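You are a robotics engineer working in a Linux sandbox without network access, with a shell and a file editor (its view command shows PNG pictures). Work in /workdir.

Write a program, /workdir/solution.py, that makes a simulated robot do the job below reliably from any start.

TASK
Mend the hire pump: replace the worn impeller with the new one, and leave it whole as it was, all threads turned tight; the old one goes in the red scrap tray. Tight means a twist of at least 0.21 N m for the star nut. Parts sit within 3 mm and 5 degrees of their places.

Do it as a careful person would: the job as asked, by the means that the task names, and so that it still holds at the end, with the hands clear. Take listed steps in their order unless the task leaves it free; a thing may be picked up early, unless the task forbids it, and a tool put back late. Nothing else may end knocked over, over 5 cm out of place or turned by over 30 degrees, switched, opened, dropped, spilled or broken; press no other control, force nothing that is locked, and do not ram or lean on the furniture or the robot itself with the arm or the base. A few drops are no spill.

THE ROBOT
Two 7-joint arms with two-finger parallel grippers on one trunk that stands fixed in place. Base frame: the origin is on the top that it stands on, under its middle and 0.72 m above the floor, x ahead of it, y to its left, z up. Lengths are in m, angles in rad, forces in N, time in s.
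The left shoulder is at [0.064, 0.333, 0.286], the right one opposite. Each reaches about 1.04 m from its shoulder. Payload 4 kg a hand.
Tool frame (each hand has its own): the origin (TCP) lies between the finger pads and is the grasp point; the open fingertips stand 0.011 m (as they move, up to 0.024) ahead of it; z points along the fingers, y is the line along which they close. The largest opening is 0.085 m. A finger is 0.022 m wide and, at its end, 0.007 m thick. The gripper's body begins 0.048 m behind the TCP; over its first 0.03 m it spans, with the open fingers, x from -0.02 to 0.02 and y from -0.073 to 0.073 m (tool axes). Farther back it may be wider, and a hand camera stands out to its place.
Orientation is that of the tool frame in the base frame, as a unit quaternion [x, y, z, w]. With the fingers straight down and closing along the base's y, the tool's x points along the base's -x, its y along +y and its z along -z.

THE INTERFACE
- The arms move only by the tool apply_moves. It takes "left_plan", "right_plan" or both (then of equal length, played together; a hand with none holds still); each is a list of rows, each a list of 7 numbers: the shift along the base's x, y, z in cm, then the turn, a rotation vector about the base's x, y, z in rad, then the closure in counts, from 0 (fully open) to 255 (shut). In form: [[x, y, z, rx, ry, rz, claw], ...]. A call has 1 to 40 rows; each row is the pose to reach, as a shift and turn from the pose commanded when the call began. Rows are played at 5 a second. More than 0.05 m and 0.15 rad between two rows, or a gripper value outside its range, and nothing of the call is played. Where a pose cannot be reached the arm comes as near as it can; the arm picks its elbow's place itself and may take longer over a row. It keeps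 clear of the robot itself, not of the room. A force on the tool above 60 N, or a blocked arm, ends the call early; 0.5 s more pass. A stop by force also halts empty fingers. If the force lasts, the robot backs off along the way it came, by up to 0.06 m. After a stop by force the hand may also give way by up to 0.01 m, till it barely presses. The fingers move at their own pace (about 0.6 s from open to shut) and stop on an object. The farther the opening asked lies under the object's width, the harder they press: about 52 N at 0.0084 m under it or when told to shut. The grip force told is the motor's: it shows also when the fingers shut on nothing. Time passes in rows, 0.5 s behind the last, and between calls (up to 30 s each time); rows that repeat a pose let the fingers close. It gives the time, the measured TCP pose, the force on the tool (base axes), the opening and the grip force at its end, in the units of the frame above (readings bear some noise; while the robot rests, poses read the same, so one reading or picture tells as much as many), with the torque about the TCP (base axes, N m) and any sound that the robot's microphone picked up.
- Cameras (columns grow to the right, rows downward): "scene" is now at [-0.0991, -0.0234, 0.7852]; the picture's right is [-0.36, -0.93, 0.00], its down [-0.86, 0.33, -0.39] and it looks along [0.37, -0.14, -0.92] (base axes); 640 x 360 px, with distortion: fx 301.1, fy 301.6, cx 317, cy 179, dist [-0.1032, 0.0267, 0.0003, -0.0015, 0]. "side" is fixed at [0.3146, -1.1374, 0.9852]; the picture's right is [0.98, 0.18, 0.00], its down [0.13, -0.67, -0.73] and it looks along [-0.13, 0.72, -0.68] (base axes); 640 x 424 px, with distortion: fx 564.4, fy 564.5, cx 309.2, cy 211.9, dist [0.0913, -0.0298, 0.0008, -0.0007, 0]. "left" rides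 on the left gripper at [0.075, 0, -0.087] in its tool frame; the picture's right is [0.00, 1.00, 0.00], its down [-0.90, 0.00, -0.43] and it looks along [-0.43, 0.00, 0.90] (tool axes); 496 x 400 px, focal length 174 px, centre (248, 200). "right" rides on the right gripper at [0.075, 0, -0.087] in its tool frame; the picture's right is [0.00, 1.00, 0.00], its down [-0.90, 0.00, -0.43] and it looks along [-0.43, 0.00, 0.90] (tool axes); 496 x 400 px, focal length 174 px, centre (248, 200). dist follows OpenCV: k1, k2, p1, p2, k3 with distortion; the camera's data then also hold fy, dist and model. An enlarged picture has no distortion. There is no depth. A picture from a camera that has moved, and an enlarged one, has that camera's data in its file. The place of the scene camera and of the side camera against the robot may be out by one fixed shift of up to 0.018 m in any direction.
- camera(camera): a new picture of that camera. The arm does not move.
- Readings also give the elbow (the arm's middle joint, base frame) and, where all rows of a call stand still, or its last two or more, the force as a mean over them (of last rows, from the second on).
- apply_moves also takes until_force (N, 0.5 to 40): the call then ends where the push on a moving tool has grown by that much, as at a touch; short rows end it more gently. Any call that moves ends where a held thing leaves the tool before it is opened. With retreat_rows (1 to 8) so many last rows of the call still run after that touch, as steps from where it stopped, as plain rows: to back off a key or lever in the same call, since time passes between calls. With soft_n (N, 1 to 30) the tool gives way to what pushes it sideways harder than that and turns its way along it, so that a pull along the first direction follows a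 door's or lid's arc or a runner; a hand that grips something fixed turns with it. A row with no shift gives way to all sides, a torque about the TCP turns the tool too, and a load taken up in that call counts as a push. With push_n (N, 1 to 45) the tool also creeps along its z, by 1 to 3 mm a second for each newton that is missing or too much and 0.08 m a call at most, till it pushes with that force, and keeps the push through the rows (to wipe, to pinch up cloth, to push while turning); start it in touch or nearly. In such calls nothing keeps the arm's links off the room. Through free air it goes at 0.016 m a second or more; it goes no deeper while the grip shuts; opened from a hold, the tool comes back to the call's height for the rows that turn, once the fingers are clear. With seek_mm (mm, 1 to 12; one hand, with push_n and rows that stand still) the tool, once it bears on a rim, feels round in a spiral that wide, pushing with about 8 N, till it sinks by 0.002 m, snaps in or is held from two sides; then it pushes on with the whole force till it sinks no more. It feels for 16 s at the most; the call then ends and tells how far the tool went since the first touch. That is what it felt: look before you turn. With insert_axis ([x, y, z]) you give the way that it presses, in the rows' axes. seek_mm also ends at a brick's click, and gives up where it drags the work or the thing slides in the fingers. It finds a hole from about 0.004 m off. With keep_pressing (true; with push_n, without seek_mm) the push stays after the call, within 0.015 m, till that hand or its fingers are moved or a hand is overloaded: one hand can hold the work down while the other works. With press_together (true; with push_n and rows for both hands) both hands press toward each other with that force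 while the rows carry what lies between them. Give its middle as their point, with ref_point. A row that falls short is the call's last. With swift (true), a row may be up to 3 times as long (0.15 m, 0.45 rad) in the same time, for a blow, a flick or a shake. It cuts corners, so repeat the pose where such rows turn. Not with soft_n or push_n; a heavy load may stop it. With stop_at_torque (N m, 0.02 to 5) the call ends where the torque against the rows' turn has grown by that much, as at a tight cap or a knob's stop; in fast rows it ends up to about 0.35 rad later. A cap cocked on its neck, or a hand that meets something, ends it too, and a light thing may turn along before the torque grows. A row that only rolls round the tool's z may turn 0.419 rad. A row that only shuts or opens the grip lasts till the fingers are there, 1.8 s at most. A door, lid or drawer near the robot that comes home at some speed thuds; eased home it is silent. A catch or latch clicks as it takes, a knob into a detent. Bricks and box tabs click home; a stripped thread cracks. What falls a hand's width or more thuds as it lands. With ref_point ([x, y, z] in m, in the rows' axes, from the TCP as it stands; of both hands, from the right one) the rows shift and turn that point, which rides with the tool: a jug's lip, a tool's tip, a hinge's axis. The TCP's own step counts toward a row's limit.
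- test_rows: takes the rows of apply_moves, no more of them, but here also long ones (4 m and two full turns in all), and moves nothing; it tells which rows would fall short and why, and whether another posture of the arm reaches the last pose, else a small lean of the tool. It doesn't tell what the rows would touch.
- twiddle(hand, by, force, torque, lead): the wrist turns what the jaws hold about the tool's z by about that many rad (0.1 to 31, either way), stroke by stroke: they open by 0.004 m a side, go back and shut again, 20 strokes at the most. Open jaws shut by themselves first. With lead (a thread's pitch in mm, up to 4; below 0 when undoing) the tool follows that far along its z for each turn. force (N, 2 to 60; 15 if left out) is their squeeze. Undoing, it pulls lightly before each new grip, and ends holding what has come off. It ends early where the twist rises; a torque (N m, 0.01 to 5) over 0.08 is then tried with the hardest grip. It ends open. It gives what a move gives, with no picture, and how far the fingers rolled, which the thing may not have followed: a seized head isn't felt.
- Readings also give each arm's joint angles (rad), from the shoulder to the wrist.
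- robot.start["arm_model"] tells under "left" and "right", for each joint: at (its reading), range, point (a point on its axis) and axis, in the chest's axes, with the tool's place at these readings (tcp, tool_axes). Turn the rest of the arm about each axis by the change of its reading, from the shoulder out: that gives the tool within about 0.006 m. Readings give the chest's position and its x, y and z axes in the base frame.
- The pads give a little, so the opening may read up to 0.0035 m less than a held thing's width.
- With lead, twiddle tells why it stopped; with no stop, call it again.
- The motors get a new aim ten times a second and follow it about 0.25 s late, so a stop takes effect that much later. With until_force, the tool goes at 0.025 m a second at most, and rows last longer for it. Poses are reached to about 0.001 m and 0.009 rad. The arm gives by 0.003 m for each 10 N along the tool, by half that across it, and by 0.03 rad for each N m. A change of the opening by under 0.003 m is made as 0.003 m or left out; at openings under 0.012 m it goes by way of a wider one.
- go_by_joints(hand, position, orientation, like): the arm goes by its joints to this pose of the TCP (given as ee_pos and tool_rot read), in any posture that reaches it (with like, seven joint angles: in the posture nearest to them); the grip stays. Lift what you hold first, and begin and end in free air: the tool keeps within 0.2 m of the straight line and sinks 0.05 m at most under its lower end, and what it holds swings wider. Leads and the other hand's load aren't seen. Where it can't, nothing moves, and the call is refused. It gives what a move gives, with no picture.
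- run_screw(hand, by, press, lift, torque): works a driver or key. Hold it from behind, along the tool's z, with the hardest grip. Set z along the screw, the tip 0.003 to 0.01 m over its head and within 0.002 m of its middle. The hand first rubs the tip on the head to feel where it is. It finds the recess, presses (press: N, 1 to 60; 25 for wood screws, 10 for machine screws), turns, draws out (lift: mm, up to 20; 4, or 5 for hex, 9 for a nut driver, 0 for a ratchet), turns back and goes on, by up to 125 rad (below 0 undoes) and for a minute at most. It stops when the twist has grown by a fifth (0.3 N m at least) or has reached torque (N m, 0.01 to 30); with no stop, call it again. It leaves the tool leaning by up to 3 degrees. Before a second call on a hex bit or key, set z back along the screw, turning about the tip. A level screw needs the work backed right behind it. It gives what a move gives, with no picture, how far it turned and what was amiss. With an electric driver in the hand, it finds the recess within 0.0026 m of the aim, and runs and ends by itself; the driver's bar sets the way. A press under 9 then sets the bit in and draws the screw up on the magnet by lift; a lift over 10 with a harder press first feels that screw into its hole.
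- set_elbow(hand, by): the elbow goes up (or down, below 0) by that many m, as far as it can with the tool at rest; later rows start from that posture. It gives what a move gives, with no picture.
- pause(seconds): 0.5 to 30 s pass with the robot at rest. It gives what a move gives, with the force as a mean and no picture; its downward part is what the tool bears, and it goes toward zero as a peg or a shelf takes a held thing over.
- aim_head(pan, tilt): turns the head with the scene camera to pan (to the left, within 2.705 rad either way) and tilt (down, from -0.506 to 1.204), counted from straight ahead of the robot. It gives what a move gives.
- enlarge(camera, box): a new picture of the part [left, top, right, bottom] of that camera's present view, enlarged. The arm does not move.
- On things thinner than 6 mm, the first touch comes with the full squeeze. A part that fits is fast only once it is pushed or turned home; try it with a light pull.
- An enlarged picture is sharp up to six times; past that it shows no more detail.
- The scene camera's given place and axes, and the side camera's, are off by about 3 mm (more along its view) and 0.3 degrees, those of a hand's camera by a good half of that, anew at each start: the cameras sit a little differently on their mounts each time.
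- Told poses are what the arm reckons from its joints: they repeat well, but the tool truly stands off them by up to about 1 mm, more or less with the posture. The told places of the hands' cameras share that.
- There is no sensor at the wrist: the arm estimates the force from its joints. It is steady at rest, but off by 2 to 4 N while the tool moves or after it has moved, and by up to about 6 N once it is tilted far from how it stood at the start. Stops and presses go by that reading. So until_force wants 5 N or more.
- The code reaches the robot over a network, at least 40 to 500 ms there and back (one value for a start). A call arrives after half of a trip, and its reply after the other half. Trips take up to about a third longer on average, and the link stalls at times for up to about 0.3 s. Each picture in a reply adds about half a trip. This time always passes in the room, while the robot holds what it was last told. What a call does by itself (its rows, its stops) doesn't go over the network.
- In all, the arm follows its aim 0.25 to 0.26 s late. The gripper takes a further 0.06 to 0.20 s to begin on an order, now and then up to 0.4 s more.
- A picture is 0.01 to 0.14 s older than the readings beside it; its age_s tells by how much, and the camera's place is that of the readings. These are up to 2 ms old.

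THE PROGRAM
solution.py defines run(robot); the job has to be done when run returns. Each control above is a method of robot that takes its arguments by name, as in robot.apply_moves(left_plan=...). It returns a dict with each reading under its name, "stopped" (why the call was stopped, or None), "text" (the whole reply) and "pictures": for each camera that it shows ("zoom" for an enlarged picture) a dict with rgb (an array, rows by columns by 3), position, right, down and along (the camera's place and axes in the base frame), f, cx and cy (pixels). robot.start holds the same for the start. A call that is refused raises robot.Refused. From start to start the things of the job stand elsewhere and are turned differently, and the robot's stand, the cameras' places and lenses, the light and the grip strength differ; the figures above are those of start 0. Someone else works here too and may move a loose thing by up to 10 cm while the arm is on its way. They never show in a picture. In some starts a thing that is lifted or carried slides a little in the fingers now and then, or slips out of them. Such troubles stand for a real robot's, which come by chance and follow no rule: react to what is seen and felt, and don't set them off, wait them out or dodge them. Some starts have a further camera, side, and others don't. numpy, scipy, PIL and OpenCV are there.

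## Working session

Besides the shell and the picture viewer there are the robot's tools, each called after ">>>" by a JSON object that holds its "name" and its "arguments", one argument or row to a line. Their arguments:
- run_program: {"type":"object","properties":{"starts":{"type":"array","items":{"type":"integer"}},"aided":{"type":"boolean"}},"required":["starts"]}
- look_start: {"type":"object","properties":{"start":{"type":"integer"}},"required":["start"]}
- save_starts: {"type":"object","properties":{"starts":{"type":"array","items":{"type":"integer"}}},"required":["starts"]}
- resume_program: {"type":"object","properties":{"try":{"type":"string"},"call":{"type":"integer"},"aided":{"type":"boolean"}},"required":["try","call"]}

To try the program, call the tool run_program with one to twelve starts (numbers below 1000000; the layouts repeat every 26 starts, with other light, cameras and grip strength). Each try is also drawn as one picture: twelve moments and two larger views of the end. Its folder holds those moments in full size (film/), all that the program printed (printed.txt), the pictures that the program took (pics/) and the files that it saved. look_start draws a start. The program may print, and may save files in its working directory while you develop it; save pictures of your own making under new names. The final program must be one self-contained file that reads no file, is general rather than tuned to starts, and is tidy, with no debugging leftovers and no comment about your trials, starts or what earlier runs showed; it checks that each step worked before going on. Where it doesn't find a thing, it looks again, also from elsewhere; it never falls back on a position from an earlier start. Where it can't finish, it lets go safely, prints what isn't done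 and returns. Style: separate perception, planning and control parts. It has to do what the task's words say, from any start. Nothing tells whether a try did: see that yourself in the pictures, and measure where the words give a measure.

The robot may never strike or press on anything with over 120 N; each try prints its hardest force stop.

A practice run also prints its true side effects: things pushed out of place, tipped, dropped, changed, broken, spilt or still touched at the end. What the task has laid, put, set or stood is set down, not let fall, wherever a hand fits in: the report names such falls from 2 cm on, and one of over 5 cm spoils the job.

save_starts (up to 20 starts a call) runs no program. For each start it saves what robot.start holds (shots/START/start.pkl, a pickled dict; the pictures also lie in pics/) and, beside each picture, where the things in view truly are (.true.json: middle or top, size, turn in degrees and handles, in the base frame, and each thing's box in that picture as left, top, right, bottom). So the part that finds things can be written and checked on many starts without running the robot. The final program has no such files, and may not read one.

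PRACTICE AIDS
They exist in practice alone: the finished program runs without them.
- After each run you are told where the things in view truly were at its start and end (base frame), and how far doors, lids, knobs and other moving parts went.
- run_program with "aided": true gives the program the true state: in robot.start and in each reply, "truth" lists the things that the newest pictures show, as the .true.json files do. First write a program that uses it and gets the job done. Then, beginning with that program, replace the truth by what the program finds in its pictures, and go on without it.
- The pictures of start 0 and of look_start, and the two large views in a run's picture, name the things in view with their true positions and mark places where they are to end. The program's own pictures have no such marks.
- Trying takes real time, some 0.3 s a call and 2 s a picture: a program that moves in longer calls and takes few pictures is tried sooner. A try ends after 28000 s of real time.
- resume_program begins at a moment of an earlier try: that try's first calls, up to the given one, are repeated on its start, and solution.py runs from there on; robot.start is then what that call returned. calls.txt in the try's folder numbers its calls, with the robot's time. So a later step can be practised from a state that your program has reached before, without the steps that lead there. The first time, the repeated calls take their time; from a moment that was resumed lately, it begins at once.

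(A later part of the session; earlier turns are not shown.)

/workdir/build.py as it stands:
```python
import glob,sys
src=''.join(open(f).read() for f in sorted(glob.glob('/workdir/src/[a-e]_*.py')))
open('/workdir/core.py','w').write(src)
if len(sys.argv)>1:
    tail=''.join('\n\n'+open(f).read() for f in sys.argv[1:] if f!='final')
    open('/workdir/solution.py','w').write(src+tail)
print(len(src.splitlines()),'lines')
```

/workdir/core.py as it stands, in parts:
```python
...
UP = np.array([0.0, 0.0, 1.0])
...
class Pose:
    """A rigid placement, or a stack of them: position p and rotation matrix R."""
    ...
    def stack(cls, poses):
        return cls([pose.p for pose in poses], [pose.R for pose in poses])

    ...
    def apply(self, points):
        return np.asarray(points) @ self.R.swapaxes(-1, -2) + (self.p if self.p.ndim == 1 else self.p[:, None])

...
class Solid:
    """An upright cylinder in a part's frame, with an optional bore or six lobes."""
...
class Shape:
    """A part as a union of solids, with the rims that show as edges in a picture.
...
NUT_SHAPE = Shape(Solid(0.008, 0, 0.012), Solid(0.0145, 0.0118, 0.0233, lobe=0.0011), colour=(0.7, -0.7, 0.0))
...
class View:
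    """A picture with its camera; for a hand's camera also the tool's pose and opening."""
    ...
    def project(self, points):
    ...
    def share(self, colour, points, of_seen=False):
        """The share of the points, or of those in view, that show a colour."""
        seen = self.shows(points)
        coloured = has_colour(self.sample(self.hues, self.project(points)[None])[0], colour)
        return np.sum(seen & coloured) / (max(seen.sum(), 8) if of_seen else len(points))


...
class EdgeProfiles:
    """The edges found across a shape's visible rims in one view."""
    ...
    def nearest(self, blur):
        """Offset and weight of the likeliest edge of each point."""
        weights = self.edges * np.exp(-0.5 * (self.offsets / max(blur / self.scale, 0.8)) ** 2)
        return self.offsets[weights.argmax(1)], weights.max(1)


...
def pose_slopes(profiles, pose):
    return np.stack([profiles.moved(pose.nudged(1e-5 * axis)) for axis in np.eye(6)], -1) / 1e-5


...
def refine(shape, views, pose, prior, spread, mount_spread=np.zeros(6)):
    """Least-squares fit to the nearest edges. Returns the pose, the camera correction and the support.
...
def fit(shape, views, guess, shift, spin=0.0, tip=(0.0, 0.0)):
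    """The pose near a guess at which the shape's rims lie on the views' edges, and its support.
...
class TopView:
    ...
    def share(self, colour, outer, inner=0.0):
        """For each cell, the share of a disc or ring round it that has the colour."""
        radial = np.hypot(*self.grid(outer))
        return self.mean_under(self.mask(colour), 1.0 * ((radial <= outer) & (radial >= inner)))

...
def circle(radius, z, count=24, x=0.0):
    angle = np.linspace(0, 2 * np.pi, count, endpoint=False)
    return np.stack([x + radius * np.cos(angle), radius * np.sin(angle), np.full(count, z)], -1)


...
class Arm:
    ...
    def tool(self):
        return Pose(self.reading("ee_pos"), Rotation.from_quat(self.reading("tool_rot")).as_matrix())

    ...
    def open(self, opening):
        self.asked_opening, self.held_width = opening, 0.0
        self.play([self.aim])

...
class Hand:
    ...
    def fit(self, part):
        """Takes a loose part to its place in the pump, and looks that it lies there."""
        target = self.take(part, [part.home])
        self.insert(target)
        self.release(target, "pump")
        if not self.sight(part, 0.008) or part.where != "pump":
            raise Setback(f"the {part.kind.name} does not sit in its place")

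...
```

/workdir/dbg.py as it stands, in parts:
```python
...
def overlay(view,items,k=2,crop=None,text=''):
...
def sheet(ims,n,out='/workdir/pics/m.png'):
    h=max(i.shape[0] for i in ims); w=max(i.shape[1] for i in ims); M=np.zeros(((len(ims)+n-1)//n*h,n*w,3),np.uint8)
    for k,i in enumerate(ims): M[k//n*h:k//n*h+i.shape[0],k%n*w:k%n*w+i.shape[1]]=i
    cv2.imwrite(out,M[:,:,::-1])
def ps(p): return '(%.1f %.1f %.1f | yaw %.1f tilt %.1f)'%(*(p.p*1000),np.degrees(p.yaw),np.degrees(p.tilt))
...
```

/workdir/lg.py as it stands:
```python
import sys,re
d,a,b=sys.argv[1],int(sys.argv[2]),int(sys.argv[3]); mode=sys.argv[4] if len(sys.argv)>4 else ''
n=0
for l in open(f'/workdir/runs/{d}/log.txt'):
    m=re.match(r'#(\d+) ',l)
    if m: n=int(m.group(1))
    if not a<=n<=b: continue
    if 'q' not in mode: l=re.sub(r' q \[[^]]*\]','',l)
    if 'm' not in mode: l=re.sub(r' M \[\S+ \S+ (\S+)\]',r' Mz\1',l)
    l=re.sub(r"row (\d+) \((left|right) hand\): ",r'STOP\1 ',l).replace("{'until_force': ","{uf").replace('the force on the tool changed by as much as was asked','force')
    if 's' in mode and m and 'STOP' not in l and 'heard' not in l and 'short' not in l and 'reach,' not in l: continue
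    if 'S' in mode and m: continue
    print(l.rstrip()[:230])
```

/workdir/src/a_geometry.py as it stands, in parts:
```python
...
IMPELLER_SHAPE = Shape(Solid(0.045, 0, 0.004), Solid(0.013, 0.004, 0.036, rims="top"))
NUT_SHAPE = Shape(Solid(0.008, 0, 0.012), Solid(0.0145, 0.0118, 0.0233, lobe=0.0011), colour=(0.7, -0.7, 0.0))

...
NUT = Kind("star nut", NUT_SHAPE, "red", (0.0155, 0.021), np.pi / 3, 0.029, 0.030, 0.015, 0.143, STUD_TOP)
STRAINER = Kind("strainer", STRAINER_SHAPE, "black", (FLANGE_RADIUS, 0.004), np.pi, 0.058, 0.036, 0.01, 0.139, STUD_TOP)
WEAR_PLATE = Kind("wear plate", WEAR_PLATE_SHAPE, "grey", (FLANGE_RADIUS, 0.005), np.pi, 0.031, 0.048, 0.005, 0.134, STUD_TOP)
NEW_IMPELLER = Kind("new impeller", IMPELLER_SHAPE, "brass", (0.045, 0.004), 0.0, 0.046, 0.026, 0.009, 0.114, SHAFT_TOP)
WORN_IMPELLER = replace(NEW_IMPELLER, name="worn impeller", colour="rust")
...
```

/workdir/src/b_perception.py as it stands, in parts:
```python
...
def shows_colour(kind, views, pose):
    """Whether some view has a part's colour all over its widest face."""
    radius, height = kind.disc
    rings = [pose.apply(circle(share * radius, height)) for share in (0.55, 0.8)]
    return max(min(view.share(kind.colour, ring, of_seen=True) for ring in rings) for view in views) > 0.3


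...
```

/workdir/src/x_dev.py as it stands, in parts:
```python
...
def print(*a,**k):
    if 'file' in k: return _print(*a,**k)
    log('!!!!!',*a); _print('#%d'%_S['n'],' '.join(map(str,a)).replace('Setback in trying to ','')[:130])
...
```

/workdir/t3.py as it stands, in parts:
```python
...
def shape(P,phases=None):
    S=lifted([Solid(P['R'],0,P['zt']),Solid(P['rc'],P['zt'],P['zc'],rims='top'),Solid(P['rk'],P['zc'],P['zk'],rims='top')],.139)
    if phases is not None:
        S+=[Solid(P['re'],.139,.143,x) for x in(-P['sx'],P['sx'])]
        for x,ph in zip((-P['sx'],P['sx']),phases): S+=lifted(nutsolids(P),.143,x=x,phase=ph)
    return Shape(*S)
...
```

```bash
cd /workdir && cat > t13.py <<'EOF'
from dbg import *
import glob
def unslim(d):
    v=View.__new__(View)
    for k,x in d.items(): setattr(v,k,Pose(*x) if isinstance(x,tuple) and len(x)==2 and np.shape(x[1])==(3,3) else x)
    v.tone=cv2.GaussianBlur(np.sqrt(v.rgb.astype(np.float32)/255),(0,0),0.7); return v
def records(run='021'):
    for f in sorted(glob.glob(f'runs/{run}_*/m_*.pkl')):
        name,v,g,a,k,T=pickle.load(open(f,'rb'))
        yield f,name,unslim(v),Pose(*g),a,k,T
if __name__=='__main__':
    ims=[]
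    R=[r for r in records() if r[1]=='star nut']
    held=[r for r in R if not r[3].p.any()]; seen=[r for r in R if r[3].p.any()]
    print(len(held),len(seen))
    for f,name,v,g,a,k,T in held[::9]+seen[::9]:
        pose,sup=fit(NUT_SHAPE,[v],g,a[0],np.pi/6,*a[2:])
        ims.append(overlay(v,[(NUT_SHAPE,pose)],k=3,crop=480,text=f[-18:]))
        print(f,ps(pose),sup,[ (t['name'],t.get('centre'),t.get('size'),t.get('tilt')) for t in T if 'nut' in t['name']])
    sheet(ims[:8],4)
EOF
python3 t13.py
```

```text
33 33
runs/021_start0/m_128.pkl (-0.4 -1.4 -1.4 | yaw -1.1 tilt 2.2) 0.7739263087326338 [('star nut', [0.28, 0.12, 0.047], [0.03, 0.03, 0.024], 0), ('star nut', [0.19, -0.122, 0.155], [0.03, 0.03, 0.024], 0)]
runs/021_start12/m_111.pkl (0.0 -0.5 -1.1 | yaw -11.6 tilt 1.6) 0.761618791895144 [('star nut', [0.281, 0.18, 0.047], [0.03, 0.03, 0.024], 0), ('star nut', [0.19, 0.078, 0.155], [0.03, 0.03, 0.024], 0)]
runs/021_start4/m_206.pkl (0.2 -2.0 -1.0 | yaw -9.2 tilt 2.4) 0.7972162337353017 [('star nut', [0.281, -0.022, 0.012], [0.03, 0.03, 0.024], 0), ('star nut', [0.18, 0.0, 0.048], [0.03, 0.03, 0.024], 0)]
runs/021_start6/m_327.pkl (0.2 -1.3 -0.7 | yaw -14.1 tilt 1.7) 0.821686683113846 [('star nut', [0.189, -0.178, 0.183], [0.03, 0.03, 0.024], 0), ('star nut', [0.039, -0.181, 0.012], [0.03, 0.03, 0.024], 0)]
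runs/021_start0/m_133.pkl (279.5 118.5 0.0 | yaw -136.0 tilt 0.0) 0.7841460502633053 [('star nut', [0.28, 0.119, 0.012], [0.03, 0.03, 0.024], 0), ('star nut', [0.19, -0.122, 0.155], [0.03, 0.03, 0.024], 0)]
runs/021_start12/m_116.pkl (280.4 179.4 0.0 | yaw -147.0 tilt 0.0) 0.7692595805185785 [('star nut', [0.281, 0.179, 0.012], [0.03, 0.03, 0.024], 0), ('star nut', [0.19, 0.078, 0.155], [0.03, 0.03, 0.024], 0)]
runs/021_start4/m_211.pkl (181.6 0.6 0.0 | yaw -69.4 tilt 0.0) 0.7474203744625321 [('star nut', [0.281, -0.022, 0.012], [0.03, 0.03, 0.024], 0), ('star nut', [0.181, 0.001, 0.012], [0.03, 0.03, 0.024], 0)]
runs/021_start6/m_319.pkl (140.0 81.6 0.0 | yaw -43.6 tilt 0.0) 0.7786012645819093 [('star nut', [0.14, 0.081, 0.012], [0.03, 0.03, 0.024], 0), ('star nut', [0.039, -0.181, 0.012], [0.03, 0.03, 0.024], 0)]
```

View /workdir/pics/m.png

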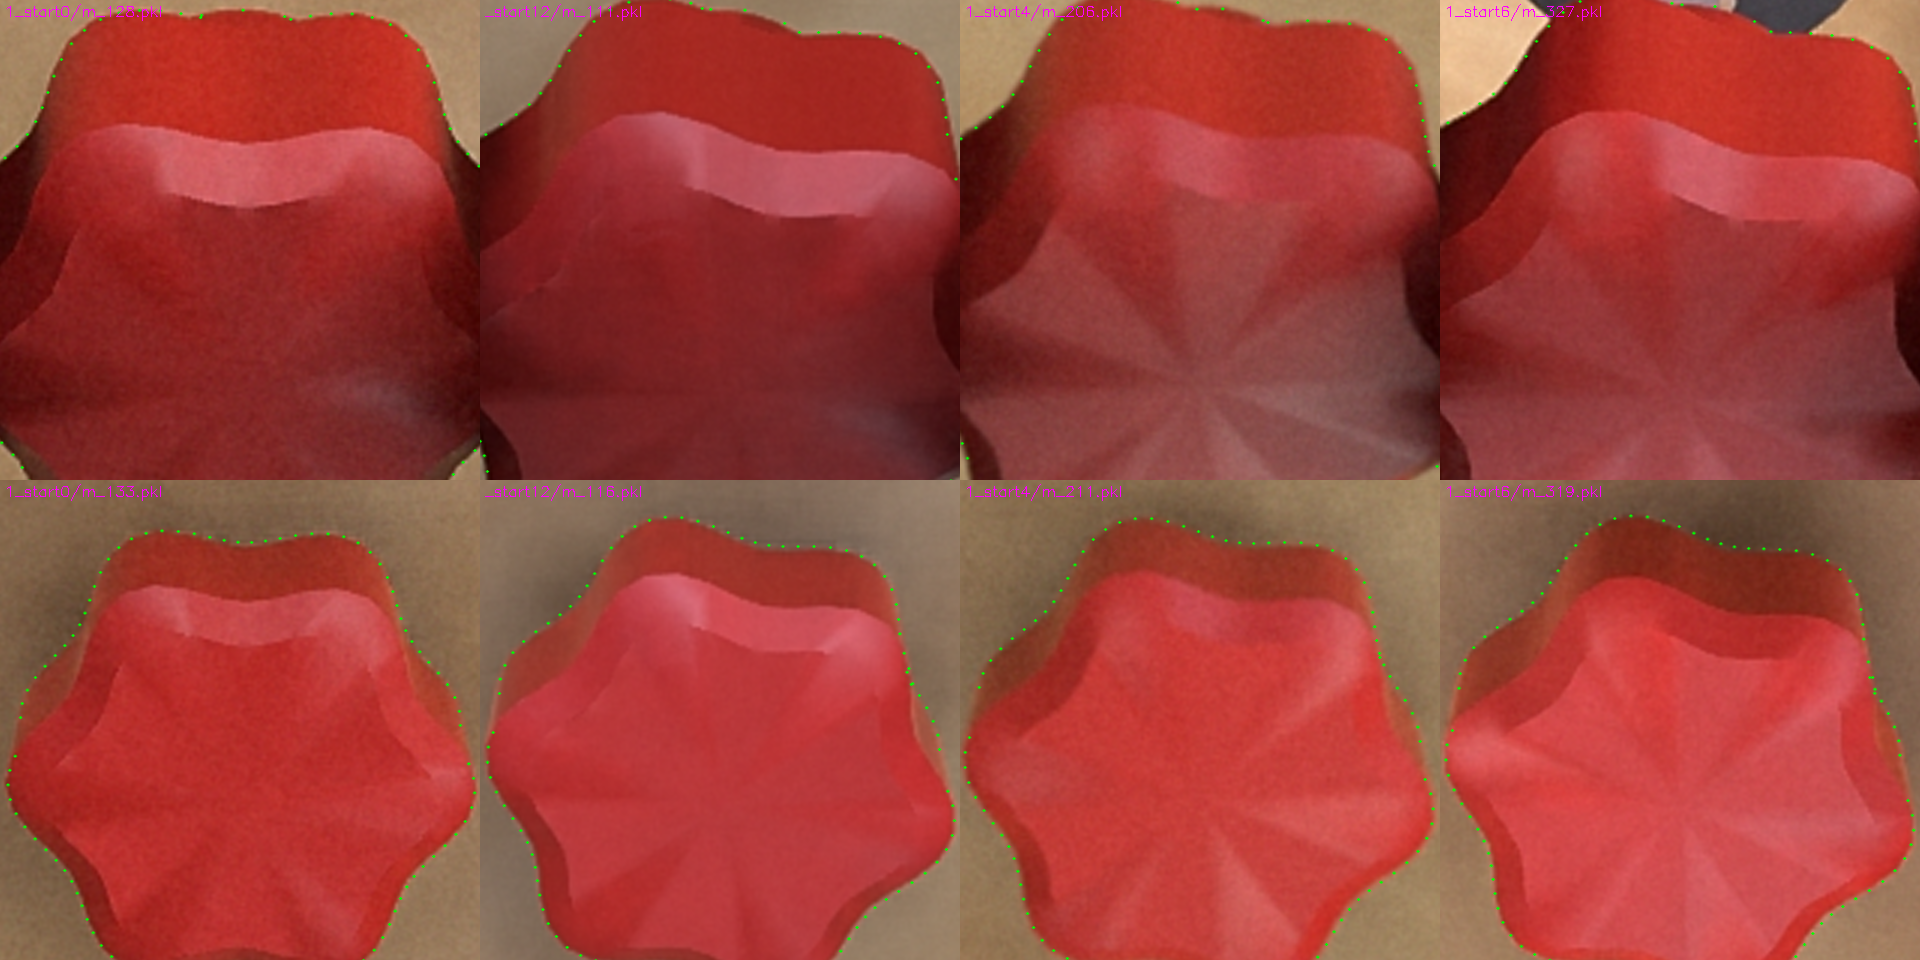

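```bash
cd /workdir && cat > t14.py <<'EOF'
from t13 import *
from scipy.optimize import minimize
R=[r for r in records() if r[1]=='star nut']
held=[r for r in R if not r[3].p.any()]; seen=[r for r in R if r[3].p.any()]
def mk(p): return Shape(Solid(0.008,0,p[2]+0.0002),Solid(p[0],p[2],p[3],lobe=p[1]),colour=(0.7,-0.7,0))
p0=np.array([0.0145,0.0011,0.0118,0.0233])
P={r[0]:fit(NUT_SHAPE,[r[2]],r[3],(0.003,0.005,0) if r in held else (0.012,0.012,0),np.pi/6)[0] for r in held+seen}
def resid(shape,r):
    pose,_,sup=refine(shape,[r[2]],P[r[0]],P[r[0]],(0.002,0.002,0,0,0,0.2))
    pr=EdgeProfiles(shape,pose,r[2],0.001); off,w=pr.nearest(0.0005)
    return pose,pr,off,w
p=p0.copy()
for it in range(4):
    sh=mk(p); A=[];b=[]
    for r in held+seen:
        pose,pr,off,w=resid(sh,r); P[r[0]]=pose; L=pr.local; star=np.hypot(L[:,0],L[:,1])>0.01
        ang=np.arctan2(L[:,1],L[:,0]); out=np.stack([np.cos(ang),np.sin(ang),0*ang],-1); top=L[:,2]>0.018
        D=[out,out*np.cos(6*ang)[:,None],np.outer(~top,UP),np.outer(top,UP)]
        J=np.stack([((r[2].project(pose.apply(L+1e-5*d*star[:,None]))-pr.pixels)*pr.across).sum(-1)/1e-5 for d in D],-1)
        S=pose_slopes(pr,pose)[:,[0,1,5]]; g=np.sqrt(w)*pr.scale
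        J,S,y=J*g[:,None],S*g[:,None],off*g
        Q=np.eye(len(y))-S@np.linalg.pinv(S); A.append(Q@J); b.append(Q@y)
    d=np.linalg.lstsq(np.vstack(A),np.concatenate(b),rcond=None)[0]; p=p+d; print(p*1000,np.sqrt(np.mean(np.concatenate(b)**2))*1000)
for q in (p0,p):
    sh=mk(q)
    for name,G in(('held',held),('seen',seen)):
        E=[]
        for r in G:
            if name=='held': pose,sup=fit(sh,[r[2]],r[3],(0.001,0.005,0.003),np.pi/6,(0.1,0.01)); E.append([*pose.p*1000,np.degrees(np.arctan2(pose.R[1,2],pose.R[2,2])),sup])
            else:
                pose,sup=fit(sh,[r[2]],r[3],(0.012,0.012,0),np.pi/6); t=min((t for t in r[6] if 'nut' in t['name']),key=lambda t:np.linalg.norm(t['centre'][:2]-pose.p[:2]))
                E.append([*(r[2].tool.R.T@(pose.p-[*t['centre'][:2],0]))*1000,0,sup])
        print(name,np.mean(E,0).round(2),np.std(E,0).round(2))
EOF
time python3 t14.py
```

```text
[14.4909  1.2328 11.2071 22.4084] 0.16350622182938532
[14.4961  1.2423 11.1034 22.3009] 0.07107589992626459
[14.4969  1.2414 11.0918 22.291 ] 0.07044874915279074
[14.4967  1.2419 11.0903 22.2892] 0.07046805399320923
held [-0.19 -1.54 -1.34  1.7   0.78] [0.42 0.92 0.56 1.18 0.06]
seen [ 0.3  -0.07  0.01  0.    0.76] [0.51 0.79 0.02 0.   0.02]
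held [-0.2  -0.7   0.17  0.37  0.82] [0.42 0.8  0.47 0.39 0.06]
seen [-0.13 -0.07 -0.    0.    0.86] [0.52 0.79 0.02 0.   0.02]
real	0m16.348s
user	0m21.467s
sys	0m0.251s
```

```bash
cd /workdir && python3 - <<'EOF'
a=open('src/a_geometry.py').read()
a=a.replace("NUT_SHAPE = Shape(Solid(0.008, 0, 0.012), Solid(0.0145, 0.0118, 0.0233, lobe=0.0011), colour=(0.7, -0.7, 0.0))",
"NUT_SHAPE = Shape(Solid(0.008, 0, 0.0113), Solid(0.0145, 0.0111, 0.0223, lobe=0.00125), Solid(0.012, 0.0223, 0.024, rims=\"top\"),\n                  colour=(0.7, -0.7, 0.0))")
open('src/a_geometry.py','w').write(a)
EOF
python3 build.py src/x_dev.py && cat > t15.py <<'EOF'
from t13 import *
import collections
K={k.name:k for k in (NUT,STRAINER,WEAR_PLATE,NEW_IMPELLER,WORN_IMPELLER)}
D=collections.defaultdict(list)
for f,name,v,g,a,k,T in records():
    kind=K[name]; a=list(a); a[1]=min(a[1],kind.period/2)
    pose,sup=fit(kind.shape,[v],g,*a)
    col=min(v.share(kind.colour,pose.apply(circle(s*kind.disc[0],kind.disc[1])),of_seen=True) for s in(.55,.8))
    D[name,'held' if not g.p.any() else 'pump' if g.p[2]>0.1 else 'bench'].append((round(float(col),2),round(float(sup),2),f[9:]))
for k,v in D.items(): print(k,len(v),'lowest col',sorted(v)[:3],'lowest sup',sorted(v,key=lambda x:x[1])[:2])
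EOF
python3 t15.py
```

```text
1809 lines
('star nut', 'held') 33 lowest col [(0.79, 0.72, 'start0/m_353.pkl'), (0.83, 0.78, 'start12/m_191.pkl'), (0.83, 0.81, 'start9/m_105.pkl')] lowest sup [(0.89, 0.61, 'start4/m_359.pkl'), (1.0, 0.69, 'start5/m_349.pkl')]
('star nut', 'bench') 33 lowest col [(1.0, 0.81, 'start1/m_209.pkl'), (1.0, 0.82, 'start4/m_211.pkl'), (1.0, 0.82, 'start4/m_469.pkl')] lowest sup [(1.0, 0.81, 'start1/m_209.pkl'), (1.0, 0.82, 'start4/m_211.pkl')]
('strainer', 'held') 19 lowest col [(0.93, 0.71, 'start10/m_363.pkl'), (0.95, 0.71, 'start12/m_210.pkl'), (1.0, 0.66, 'start1/m_339.pkl')] lowest sup [(1.0, 0.66, 'start1/m_339.pkl'), (1.0, 0.66, 'start4/m_340.pkl')]
('strainer', 'bench') 19 lowest col [(0.79, 0.67, 'start10/m_346.pkl'), (1.0, 0.54, 'start4/m_227.pkl'), (1.0, 0.54, 'start4/m_332.pkl')] lowest sup [(1.0, 0.54, 'start4/m_227.pkl'), (1.0, 0.54, 'start4/m_332.pkl')]
('wear plate', 'held') 19 lowest col [(0.69, 0.62, 'start12/m_238.pkl'), (0.71, 0.55, 'start4/m_322.pkl'), (0.79, 0.63, 'start0/m_237.pkl')] lowest sup [(0.71, 0.55, 'start4/m_322.pkl'), (1.0, 0.6, 'start4/m_238.pkl')]
('wear plate', 'bench') 20 lowest col [(1.0, 0.52, 'start4/m_243.pkl'), (1.0, 0.52, 'start4/m_303.pkl'), (1.0, 0.54, 'start4/m_314.pkl')] lowest sup [(1.0, 0.52, 'start4/m_243.pkl'), (1.0, 0.52, 'start4/m_303.pkl')]
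('worn impeller', 'held') 9 lowest col [(0.83, 0.81, 'start1/m_257.pkl'), (1.0, 0.69, 'start10/m_284.pkl'), (1.0, 0.73, 'start6/m_240.pkl')] lowest sup [(1.0, 0.69, 'start10/m_284.pkl'), (1.0, 0.73, 'start6/m_240.pkl')]
('worn impeller', 'bench') 9 lowest col [(0.94, 0.78, 'start0/m_261.pkl'), (1.0, 0.65, 'start12/m_262.pkl'), (1.0, 0.67, 'start10/m_289.pkl')] lowest sup [(1.0, 0.65, 'start12/m_262.pkl'), (1.0, 0.67, 'start10/m_289.pkl')]
('new impeller', 'bench') 9 lowest col [(0.92, 0.58, 'start6/m_251.pkl'), (0.96, 0.62, 'start5/m_267.pkl'), (0.96, 0.66, 'start4/m_268.pkl')] lowest sup [(0.92, 0.58, 'start6/m_251.pkl'), (1.0, 0.61, 'start12/m_268.pkl')]
('new impeller', 'held') 9 lowest col [(0.68, 0.71, 'start6/m_259.pkl'), (0.72, 0.76, 'start3/m_263.pkl'), (0.83, 0.67, 'start12/m_276.pkl')] lowest sup [(1.0, 0.62, 'start0/m_279.pkl'), (1.0, 0.65, 'start4/m_276.pkl')]
('new impeller', 'pump') 9 lowest col [(0.88, 0.45, 'start12/m_282.pkl'), (0.92, 0.53, 'start6/m_264.pkl'), (0.92, 0.8, 'start3/m_268.pkl')] lowest sup [(0.88, 0.45, 'start12/m_282.pkl'), (0.92, 0.53, 'start6/m_264.pkl')]
('wear plate', 'pump') 9 lowest col [(1.0, 0.5, 'start4/m_327.pkl'), (1.0, 0.54, 'start6/m_295.pkl'), (1.0, 0.55, 'start12/m_312.pkl')] lowest sup [(1.0, 0.5, 'start4/m_327.pkl'), (1.0, 0.54, 'start6/m_295.pkl')]
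('strainer', 'pump') 8 lowest col [(1.0, 0.56, 'start4/m_345.pkl'), (1.0, 0.59, 'start10/m_368.pkl'), (1.0, 0.6, 'start1/m_345.pkl')] lowest sup [(1.0, 0.56, 'start4/m_345.pkl'), (1.0, 0.59, 'start10/m_368.pkl')]
```

```bash
cd /workdir && sed -i 's/for view in views) > 0.3$/for view in views) > 0.4/' src/b_perception.py && python3 build.py src/x_dev.py && grep -n "> 0.4$" src/b_perception.py
```

```text
1809 lines
342:    return max(min(view.share(kind.colour, ring, of_seen=True) for ring in rings) for view in views) > 0.4
```

>>> {"name": "run_program", "arguments": {
  "starts": [0,1,2,12,7,8,15,17,18,25],
  "aided": true
}}

```text
start 0: the program ran to its end; ended at 602 s after 443 calls; force stops 0; side effects: none; picture: runs/022_start0/film.png
truly, at the start (base frame, m): wear plate middle [0.19, -0.2, 0.146], turned 90.0 degrees; strainer middle [0.19, -0.2, 0.163], turned 90.0 degrees; new impeller middle [0.144, 0.054, 0.018], turned 106.0 degrees; star nut middle [0.19, -0.278, 0.155], turned 90.0 degrees; star nut middle [0.19, -0.122, 0.155], turned 90.0 degrees; scrap top [0.2, -0.45, 0.004], turned 90.0 degrees; red scrap tray middle [0.2, -0.45, 0.015], turned 90.0 degrees
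truly, at the end (base frame, m): wear plate middle [0.25, 0.249, 0.012], turned 60.0 degrees; strainer middle [0.259, -0.002, 0.024], turned 119.0 degrees; new impeller middle [0.129, 0.168, 0.018], turned -8.0 degrees; star nut middle [0.28, 0.139, 0.012], turned 74.0 degrees; star nut middle [0.04, -0.12, 0.012], turned 77.0 degrees; worn impeller middle [0.201, -0.427, 0.022], turned 89.0 degrees; scrap top [0.2, -0.45, 0.004], turned 90.0 degrees
#385 fit the new impeller: it slipped out of the fingers
#402 fit the new impeller: neither hand can move the new impeller
#408 fit the new impeller: neither hand can move the new impeller
#414 fit the new impeller: neither hand can move the new impeller
#420 fit the new impeller: neither hand can move the new impeller
#426 fit the new impeller: neither hand can move the new impeller
#432 fit the new impeller: neither hand can move the new impeller
#438 fit the new impeller: neither hand can move the new impeller
#443 Not done: fit the new impeller; press the new impeller home; refit the wear plate; refit the strainer; screw a star nut tight; scr
clock 602 real 1115

start 1: the program ran to its end; ended at 1405 s after 915 calls; force stops 0; side effects: none; picture: runs/022_start1/film.png
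truly, at the start (base frame, m): wear plate middle [0.19, -0.2, 0.146], turned 90.0 degrees; strainer middle [0.19, -0.2, 0.163], turned 90.0 degrees; new impeller middle [0.155, 0.025, 0.018], turned -147.0 degrees; star nut middle [0.19, -0.278, 0.155], turned 90.0 degrees; star nut middle [0.19, -0.122, 0.155], turned 90.0 degrees; scrap top [0.2, -0.45, 0.004], turned 90.0 degrees; red scrap tray middle [0.2, -0.45, 0.015], turned 90.0 degrees
truly, at the end (base frame, m): wear plate middle [0.269, 0.089, 0.012], turned 60.0 degrees; strainer middle [0.25, 0.248, 0.024], turned 60.0 degrees; new impeller middle [0.03, -0.224, 0.018], turned -43.0 degrees; star nut middle [0.279, -0.041, 0.012], turned 67.0 degrees; star nut middle [0.039, -0.12, 0.012], turned 61.0 degrees; worn impeller middle [0.198, -0.43, 0.022], turned 90.0 degrees; scrap top [0.2, -0.45, 0.004], turned 90.0 degrees; red scrap tray middle [0.2, -0.45, 0.015], turned 90.0 degrees; leaflet middle [-0.163, -0.154, 0.133], turned 91.0 degrees
#425 fit the new impeller: the new impeller cannot be brought to hand
#549 fit the new impeller: the new impeller cannot be brought to hand
#668 fit the new impeller: the new impeller cannot be brought to hand
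#718 fit the new impeller: the new impeller is nowhere to be seen
#783 fit the new impeller: the new impeller is nowhere to be seen
#825 fit the new impeller: the new impeller is nowhere to be seen
#867 fit the new impeller: the new impeller is nowhere to be seen
#909 fit the new impeller: the new impeller is nowhere to be seen
#915 Not done: fit the new impeller; press the new impeller home; refit the wear plate; refit the strainer; screw a star nut tight; scr
clock 1404 real 1909

start 2: the program ran to its end; ended at 1246 s after 859 calls; force stops 0; side effects: none; picture: runs/022_start2/film.png
truly, at the start (base frame, m): wear plate middle [0.19, -0.2, 0.146], turned 90.0 degrees; strainer middle [0.19, -0.2, 0.163], turned 90.0 degrees; new impeller middle [0.148, 0.067, 0.018], turned -72.0 degrees; star nut middle [0.19, -0.278, 0.155], turned 90.0 degrees; star nut middle [0.19, -0.122, 0.155], turned 90.0 degrees; scrap top [0.2, -0.45, 0.004], turned 90.0 degrees; red scrap tray middle [0.2, -0.45, 0.015], turned 90.0 degrees
truly, at the end (base frame, m): wear plate middle [0.19, -0.201, 0.146], turned 90.0 degrees; strainer middle [0.19, -0.201, 0.163], turned 90.0 degrees; new impeller middle [0.19, -0.2, 0.132], turned 140.0 degrees; star nut middle [0.19, -0.278, 0.155], turned -45.0 degrees; star nut middle [0.19, -0.122, 0.155], turned -165.0 degrees; worn impeller middle [0.201, -0.435, 0.022], turned 94.0 degrees; scrap top [0.2, -0.45, 0.004], turned 90.0 degrees; red scrap tray middle [0.2, -0.45, 0.015], turned 90.0 degrees
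#434 fit the new impeller: the new impeller cannot be brought to hand
#506 fit the new impeller: the fingers did not close on it
#859 The pump has its new impeller and is whole and tight; the worn one lies in the scrap tray.
clock 1246 real 1967

start 12: the program ran to its end; ended at 559 s after 1396 calls; force stops 0; side effects: none; picture: runs/022_start12/film.png
truly, at the start (base frame, m): wear plate middle [0.19, 0.0, 0.146], turned 90.0 degrees; strainer middle [0.19, 0.0, 0.163], turned 90.0 degrees; new impeller middle [0.012, 0.201, 0.018], turned -110.0 degrees; star nut middle [0.19, -0.078, 0.155], turned 90.0 degrees; star nut middle [0.19, 0.078, 0.155], turned 90.0 degrees; scrap top [0.2, -0.25, 0.004], turned 90.0 degrees; red scrap tray middle [0.2, -0.25, 0.015], turned 90.0 degrees
truly, at the end (base frame, m): wear plate middle [0.19, 0.0, 0.146], turned 90.0 degrees; strainer middle [-0.14, 0.5, 0.024], turned -150.0 degrees; new impeller middle [0.012, 0.201, 0.018], turned -110.0 degrees; star nut middle [0.281, 0.18, 0.012], turned 126.0 degrees; star nut middle [0.051, -0.171, 0.012], turned 8.0 degrees; worn impeller middle [0.19, 0.0, 0.132], turned 90.0 degrees; scrap top [0.2, -0.25, 0.004], turned 90.0 degrees; red scrap tray middle [0.2, -0.25, 0.015], turned 90.0 degrees; leaflet middle [-0.174, 0.048, 0.133], turned 92.0 degrees
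#241 take off the wear plate: the arm fell short
#433 take off the wear plate: there is no way to a free spot for the wear plate
#560 take off the wear plate: there is no way to a free spot for the wear plate
#747 take off the wear plate: there is no way to a free spot for the wear plate
#879 take off the wear plate: there is no way to a free spot for the wear plate
#1021 take off the wear plate: there is no way to a free spot for the wear plate
#1168 take off the wear plate: there is no way to a free spot for the wear plate
#1340 take off the wear plate: there is no way to a free spot for the wear plate
#1347 take the hand away: there is no free way for the hand
#1354 take the hand away: there is no free way for the hand
#1361 take the hand away: there is no free way for the hand
#1368 take the hand away: there is no free way for the hand
#1375 take the hand away: there is no free way for the hand
#1382 take the hand away: there is no free way for the hand
#1389 take the hand away: there is no free way for the hand
#1396 take the hand away: there is no free way for the hand
#1396 Not done: take off the wear plate; put the worn impeller in the scrap tray; fit the new impeller; press the new impeller home; ref
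clock 559 real 1131

start 7: the program ran to its end; ended at 619 s after 435 calls; force stops 0; side effects: none; picture: runs/022_start7/film.png
truly, at the start (base frame, m): wear plate middle [0.417, -0.007, 0.146], turned 135.0 degrees; strainer middle [0.417, -0.007, 0.163], turned 135.0 degrees; new impeller middle [0.305, 0.192, 0.018], turned -113.0 degrees; star nut middle [0.472, -0.062, 0.155], turned 135.0 degrees; star nut middle [0.362, 0.048, 0.155], turned 135.0 degrees; scrap top [0.601, -0.177, 0.004], turned 135.0 degrees; leaflet middle [0.288, -0.259, 0.133], turned 137.0 degrees
truly, at the end (base frame, m): wear plate middle [0.199, 0.04, 0.012], turned 60.0 degrees; strainer middle [0.12, 0.18, 0.024], turned -150.0 degrees; new impeller middle [0.29, 0.23, 0.018], turned -121.0 degrees; star nut middle [0.45, -0.21, 0.012], turned -128.0 degrees; star nut middle [0.391, 0.17, 0.012], turned 156.0 degrees; worn impeller middle [0.587, -0.161, 0.022], turned 134.0 degrees; scrap top [0.601, -0.177, 0.004], turned 135.0 degrees; leaflet middle [0.288, -0.259, 0.133], turned 137.0 degrees; red scrap tray middle [0.601, -0.177, 0.015], turned 135.0 degrees
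truly, parts that move: way bar (green end pushed in: it drives in; red: o slides from -5 (shut) to 5 (open) mm: 5 at the start, 5 to 5 on the way, 5 at the end
#378 fit the new impeller: it slipped out of the fingers
#394 fit the new impeller: neither hand can move the new impeller
#400 fit the new impeller: neither hand can move the new impeller
#406 fit the new impeller: neither hand can move the new impeller
#412 fit the new impeller: neither hand can move the new impeller
#418 fit the new impeller: neither hand can move the new impeller
#424 fit the new impeller: neither hand can move the new impeller
#430 fit the new impeller: neither hand can move the new impeller
#435 Not done: fit the new impeller; press the new impeller home; refit the wear plate; refit the strainer; screw a star nut tight; scr
clock 619 real 1076

start 8: the program ran to its end; ended at 544 s after 252 calls; force stops 0; side effects: none; picture: runs/022_start8/film.png
truly, at the start (base frame, m): wear plate middle [0.417, -0.007, 0.146], turned 135.0 degrees; strainer middle [0.417, -0.007, 0.163], turned 135.0 degrees; new impeller middle [0.286, 0.159, 0.018], turned 90.0 degrees; star nut middle [0.472, -0.062, 0.155], turned 135.0 degrees; star nut middle [0.362, 0.048, 0.155], turned 135.0 degrees; scrap top [0.601, -0.177, 0.004], turned 135.0 degrees; leaflet middle [0.242, -0.185, 0.133], turned 147.0 degrees; red scrap tray middle [0.601, -0.177, 0.015], turned 135.0 degrees
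truly, at the end (base frame, m): wear plate middle [0.417, -0.007, 0.146], turned 135.0 degrees; strainer middle [0.417, -0.007, 0.163], turned 135.0 degrees; new impeller middle [0.286, 0.159, 0.018], turned 90.0 degrees; star nut middle [0.22, 0.06, 0.012], turned 127.0 degrees; star nut middle [0.38, 0.18, 0.012], turned 176.0 degrees; scrap top [0.601, -0.177, 0.004], turned 135.0 degrees; leaflet middle [0.242, -0.185, 0.133], turned 147.0 degrees; electric cross screwdriver middle [0.024, -0.909, 0.159], turned -45.0 degrees; red scrap tray middle [0.601, -0.177, 0.015], turned 135.0 degrees; leaflet middle [-0.107, -0.531, 0.133], turned -45.0 degrees; way bar (green end pushed in: it drives in; red: o middle [0.021, -0.913, 0.108], slid to 0.005 (shut -0.005, open 0.005)
truly, parts that move: way bar (green end pushed in: it drives in; red: o slides from -5 (shut) to 5 (open) mm: 5 at the start, 5 to 5 on the way, 5 at the end
#224 take off the strainer: it slipped out of the fingers
#235 take off the strainer: there is no way to a free spot for the strainer
#237 take off the strainer: there is no way to a free spot for the strainer
#239 take off the strainer: there is no way to a free spot for the strainer
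#241 take off the strainer: there is no way to a free spot for the strainer
#243 take off the strainer: there is no way to a free spot for the strainer
#245 take off the strainer: there is no way to a free spot for the strainer
#247 take off the strainer: there is no way to a free spot for the strainer
#252 Not done: take off the strainer; take off the wear plate; put the worn impeller in the scrap tray; fit the new impeller; press the
clock 543 real 994

start 15: the program ran to its end; ended at 544 s after 402 calls; force stops 0; side effects: none; picture: runs/022_start15/film.png
truly, at the start (base frame, m): wear plate middle [0.11, -0.1, 0.146], turned -90.0 degrees; strainer middle [0.11, -0.1, 0.163], turned -90.0 degrees; new impeller middle [0.213, -0.282, 0.018], turned 57.0 degrees; star nut middle [0.11, -0.022, 0.155], turned -90.0 degrees; star nut middle [0.11, -0.178, 0.155], turned -90.0 degrees; scrap top [0.1, 0.15, 0.004], turned -90.0 degrees; leaflet middle [0.457, -0.2, 0.133], turned -102.0 degrees
truly, at the end (base frame, m): wear plate middle [0.29, 0.13, 0.012], turned -123.0 degrees; strainer middle [0.468, 0.171, 0.024], turned -120.0 degrees; new impeller middle [0.227, -0.284, 0.018], turned 50.0 degrees; star nut middle [0.28, -0.02, 0.012], turned -70.0 degrees; star nut middle [0.261, -0.179, 0.012], turned 148.0 degrees; worn impeller middle [0.101, 0.135, 0.022], turned -60.0 degrees; scrap top [0.1, 0.15, 0.004], turned -90.0 degrees; red scrap tray middle [0.1, 0.15, 0.015], turned -90.0 degrees; leaflet middle [0.457, -0.2, 0.133], turned -102.0 degrees
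#343 fit the new impeller: it slipped out of the fingers
#361 fit the new impeller: neither hand can move the new impeller
#367 fit the new impeller: neither hand can move the new impeller
#373 fit the new impeller: neither hand can move the new impeller
#379 fit the new impeller: neither hand can move the new impeller
#385 fit the new impeller: neither hand can move the new impeller
#391 fit the new impeller: neither hand can move the new impeller
#397 fit the new impeller: neither hand can move the new impeller
#402 Not done: fit the new impeller; press the new impeller home; refit the wear plate; refit the strainer; screw a star nut tight; scr
clock 544 real 965

start 17: the program ran to its end; ended at 1783 s after 1165 calls; force stops 0; side effects: none; picture: runs/022_start17/film.png
truly, at the start (base frame, m): wear plate middle [0.346, -0.007, 0.146], turned 135.0 degrees; strainer middle [0.346, -0.007, 0.163], turned 135.0 degrees; new impeller middle [0.233, 0.158, 0.018], turned 93.0 degrees; star nut middle [0.402, -0.062, 0.155], turned 135.0 degrees; star nut middle [0.291, 0.048, 0.155], turned 135.0 degrees; scrap top [0.53, -0.177, 0.004], turned 135.0 degrees; leaflet middle [0.27, -0.248, 0.133], turned 147.0 degrees
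truly, at the end (base frame, m): wear plate middle [-0.039, -0.14, 0.012], turned 120.0 degrees; strainer middle [0.09, 0.17, 0.024], turned -150.0 degrees; new impeller middle [0.18, 0.299, 0.018], turned 79.0 degrees; star nut middle [0.18, 0.061, 0.012], turned 120.0 degrees; star nut middle [0.15, -0.01, 0.012], turned -133.0 degrees; worn impeller middle [0.517, -0.161, 0.022], turned 135.0 degrees; scrap top [0.53, -0.177, 0.004], turned 135.0 degrees; leaflet middle [0.27, -0.248, 0.133], turned 147.0 degrees; electric cross screwdriver middle [-0.047, -0.909, 0.159], turned -45.0 degrees; red scrap tray middle [0.53, -0.177, 0.015], turned 135.0 degrees
#418 fit the new impeller: the new impeller cannot be brought to hand
#534 fit the new impeller: the arm fell short
#535 fit the new impeller: the arm fell short
#658 fit the new impeller: the new impeller cannot be brought to hand
#776 fit the new impeller: the new impeller cannot be brought to hand
#911 fit the new impeller: the new impeller cannot be brought to hand
#1031 fit the new impeller: the new impeller cannot be brought to hand
#1160 fit the new impeller: the new impeller cannot be brought to hand
#1165 Not done: fit the new impeller; press the new impeller home; refit the wear plate; refit the strainer; screw a star nut tight; scr
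clock 1783 real 2414

start 18: the program ran to its end; ended at 967 s after 682 calls; force stops 0; side effects: none; picture: runs/022_start18/film.png
truly, at the start (base frame, m): wear plate middle [0.11, -0.1, 0.146], turned -90.0 degrees; strainer middle [0.11, -0.1, 0.163], turned -90.0 degrees; new impeller middle [0.191, -0.266, 0.018], turned -62.0 degrees; star nut middle [0.11, -0.022, 0.155], turned -90.0 degrees; star nut middle [0.11, -0.178, 0.155], turned -90.0 degrees; scrap top [0.1, 0.15, 0.004], turned -90.0 degrees; leaflet middle [0.483, -0.066, 0.133], turned -96.0 degrees
truly, at the end (base frame, m): wear plate middle [0.33, 0.229, 0.012], turned -150.0 degrees; strainer middle [0.29, 0.051, 0.024], turned 120.0 degrees; new impeller middle [0.288, -0.419, 0.018], turned 149.0 degrees; star nut middle [0.309, -0.289, 0.012], turned 95.0 degrees; star nut middle [0.289, -0.19, 0.012], turned 78.0 degrees; worn impeller middle [0.099, 0.128, 0.022], turned 69.0 degrees; scrap top [0.1, 0.15, 0.004], turned -90.0 degrees; red scrap tray middle [0.1, 0.15, 0.015], turned -90.0 degrees
#306 put the worn impeller in the scrap tray: it slipped out of the fingers
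#481 fit the new impeller: the new impeller cannot be brought to hand
#620 fit the new impeller: the new impeller cannot be brought to hand
#639 fit the new impeller: it slipped out of the fingers
#653 fit the new impeller: neither hand can move the new impeller
#659 fit the new impeller: neither hand can move the new impeller
#665 fit the new impeller: neither hand can move the new impeller
#671 fit the new impeller: neither hand can move the new impeller
#677 fit the new impeller: neither hand can move the new impeller
#682 Not done: fit the new impeller; press the new impeller home; refit the wear plate; refit the strainer; screw a star nut tight; scr
clock 966 real 1537

start 25: the program ran to its end; ended at 319 s after 240 calls; force stops 0; side effects: none; picture: runs/022_start25/film.png
truly, at the start (base frame, m): wear plate middle [0.417, -0.078, 0.146], turned 135.0 degrees; strainer middle [0.417, -0.078, 0.163], turned 135.0 degrees; new impeller middle [0.209, 0.222, 0.018], turned 20.0 degrees; star nut middle [0.472, -0.133, 0.155], turned 135.0 degrees; star nut middle [0.362, -0.022, 0.155], turned 135.0 degrees; scrap top [0.601, -0.247, 0.004], turned 135.0 degrees; leaflet middle [0.211, -0.193, 0.133], turned 145.0 degrees
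truly, at the end (base frame, m): wear plate middle [0.417, -0.078, 0.146], turned 135.0 degrees; strainer middle [0.417, -0.078, 0.163], turned 135.0 degrees; new impeller middle [0.209, 0.222, 0.018], turned 20.0 degrees; star nut middle [0.36, 0.099, 0.012], turned 175.0 degrees; star nut middle [0.362, -0.022, 0.155], turned 135.0 degrees; scrap top [0.601, -0.247, 0.004], turned 135.0 degrees; leaflet middle [0.211, -0.193, 0.133], turned 145.0 degrees; leaflet middle [-0.107, -0.602, 0.133], turned -45.0 degrees; red scrap tray middle [0.601, -0.247, 0.015], turned 135.0 degrees
#221 take off the star nut: there is no room to turn the nut
#223 take off the star nut: there is no room to turn the nut
#225 take off the star nut: there is no room to turn the nut
#227 take off the star nut: there is no room to turn the nut
#229 take off the star nut: there is no room to turn the nut
#231 take off the star nut: there is no room to turn the nut
#233 take off the star nut: there is no room to turn the nut
#235 take off the star nut: there is no room to turn the nut
#240 Not done: take off the star nut; take off the strainer; take off the wear plate; put the worn impeller in the scrap tray; fit the 
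clock 319 real 572
```

```bash
cd /workdir && python3 lg.py 022_start0 255 402 S | cut -c1-190 | head -90
```

```text
  > put_down (250.0 250.0 0.0 y60.0 t0.0)
  > bring_over (250.0 250.0 0.0 y60.0 t0.0)
      T wear plate (0.25, 0.249, 0.046) 60.0 0 [0.034, 0.058]
      M held wear plate d(-0.5 0.8 0.4 y0.0 t1.2) sup 0.61 col 0.79 ok
  < bring_over (249.8 249.8 35.4 y59.8 t0.1)
  > settle (250.0 250.0 0.0 y60.0 t0.0)
  < settle 0.8
  > release (250.0 250.0 0.0 y60.0 t0.0) loose
  > sight wear plate
      T wear plate (0.25, 0.249, 0.012) 60.0 0 [0.0, 0.023]
      M seen wear plate d(-0.6 -1.1 0.0 y-0.0 t0.0) sup 0.61 col 1.00 ok
  < sight ('(249.4 248.9 0.0 y60.0 t0.0)', 'loose')
===== put the worn impeller in the scrap tray real 829
  > take worn impeller
  > choose worn impeller
  < choose ('(189.5 -200.1 114.0 y-179.8 t0.0)', 'lean -0.30', '(201.5 -426.1 4.0 y180.0 t0.0)')
      T worn impeller (0.202, -0.425, 0.122) 89.0 0 [0.104, 0.14]
      T spirit level (-0.1, -0.7, 0.026) 178.0 0 [0.0, 0.052]
      TRAY None
  > put_down (201.5 -426.1 4.0 y180.0 t0.0)
  > bring_over (201.5 -426.1 4.0 y180.0 t0.0)
      T worn impeller (0.202, -0.425, 0.056) 89.0 0 [0.038, 0.074]
      M held worn impeller d(-0.6 -0.3 -0.2 y0.0 t0.1) sup 0.87 col 1.00 ok
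  < bring_over (201.4 -425.9 39.1 y179.7 t0.2)
  > settle (201.5 -426.1 4.0 y180.0 t0.0)
  < settle -0.1
  > release (201.5 -426.1 4.0 y180.0 t0.0) loose
  > sight worn impeller
      T worn impeller (0.201, -0.427, 0.022) 89.0 0 [0.004, 0.04]
      M seen worn impeller d(-1.3 -0.4 0.0 y0.0 t0.0) sup 0.80 col 1.00 ok
  < sight ('(200.2 -426.6 4.0 y180.0 t0.0)', 'loose')
      TRAY (199.5 -450.1 0.0 y90.0 t0.0)
===== fit the new impeller real 870
  > fetch new impeller
  > choose new impeller
  > take new impeller
  > choose new impeller
  < choose ('(142.2 56.3 0.0 y-75.0 t0.0)', 'lean 0.10', '(160.0 120.0 0.0 y-165.0 t0.0)')
  > sight new impeller
      M seen new impeller d(0.9 -2.2 0.0 y0.0 t0.0) sup 0.72 col 0.96 ok
  < sight ('(143.1 54.1 0.0 y0.0 t0.0)', 'loose')
  > put_down (160.0 120.0 0.0 y-165.0 t0.0)
  > bring_over (160.0 120.0 0.0 y-165.0 t0.0)
      T new impeller (0.161, 0.12, 0.052) 16.0 0 [0.034, 0.071]
      M held new impeller d(-0.4 -0.3 -2.0 y0.0 t0.8) sup 0.75 col 0.94 ok
  < bring_over (159.6 119.8 35.2 y-164.9 t0.3)
  > settle (160.0 120.0 0.0 y-165.0 t0.0)
  < settle -1.7
  > release (160.0 120.0 0.0 y-165.0 t0.0) loose
  > sight new impeller
      T new impeller (0.16, 0.118, 0.018) 16.0 0 [0.0, 0.036]
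      M seen new impeller d(-0.9 -2.2 0.0 y0.0 t0.0) sup 0.73 col 0.96 ok
  < sight ('(159.1 117.8 0.0 y-165.0 t0.0)', 'loose')
  > choose new impeller
  > take new impeller
  > choose new impeller
  < choose ('(159.1 117.8 0.0 y-165.0 t0.0)', 'lean 0.20', '(110.0 130.0 0.0 y-150.0 t0.0)')
  > sight new impeller
      M seen new impeller d(0.4 0.2 0.0 y0.0 t0.0) sup 0.71 col 1.00 ok
  < sight ('(159.4 117.9 0.0 y-165.0 t0.0)', 'loose')
  > put_down (110.0 130.0 0.0 y-150.0 t0.0)
  > bring_over (110.0 130.0 0.0 y-150.0 t0.0)
      T new impeller (0.109, 0.13, 0.052) 36.0 1 [0.033, 0.071]
      M held new impeller d(-0.6 -2.4 -2.8 y-0.0 t2.1) sup 0.70 col 1.00 ok
  < bring_over (109.8 129.6 35.0 y-150.2 t0.2)
  > settle (110.0 130.0 0.0 y-150.0 t0.0)
  < settle -1.8
  > release (110.0 130.0 0.0 y-150.0 t0.0) loose
  > sight new impeller
      T new impeller (0.11, 0.128, 0.018) 35.0 0 [0.0, 0.036]
      M seen new impeller d(0.2 -2.3 0.0 y0.0 t0.0) sup 0.74 col 0.96 ok
  < sight ('(110.2 127.7 0.0 y-150.0 t0.0)', 'loose')
  > choose new impeller
  > take new impeller
  > choose new impeller
  < choose ('(110.2 127.7 0.0 y-105.0 t0.0)', 'lean 0.30', '(130.0 170.0 0.0 y-150.0 t0.0)')
  > sight new impeller
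      M seen new impeller d(0.1 0.5 0.0 y0.0 t0.0) sup 0.65 col 0.92 ok
  < sight ('(110.3 128.2 0.0 y-150.0 t0.0)', 'loose')
  > put_down (130.0 170.0 0.0 y-150.0 t0.0)
  > bring_over (130.0 170.0 0.0 y-150.0 t0.0)
      T new impeller (0.13, 0.169, 0.053) -10.0 0 [0.035, 0.072]
      M held new impeller d(-0.7 0.7 0.4 y0.0 t2.3) sup 0.73 col 0.90 ok
  < bring_over (129.9 169.7 34.7 y-149.9 t0.1)
  > settle (130.0 170.0 0.0 y-150.0 t0.0)
  < settle -0.1
  > release (130.0 170.0 0.0 y-150.0 t0.0) loose
  > sight new impeller
      T new impeller (0.13, 0.169, 0.018) -10.0 0 [0.0, 0.036]
      M seen new impeller d(-0.5 -1.5 0.0 y0.0 t0.0) sup 0.68 col 0.92 ok
```

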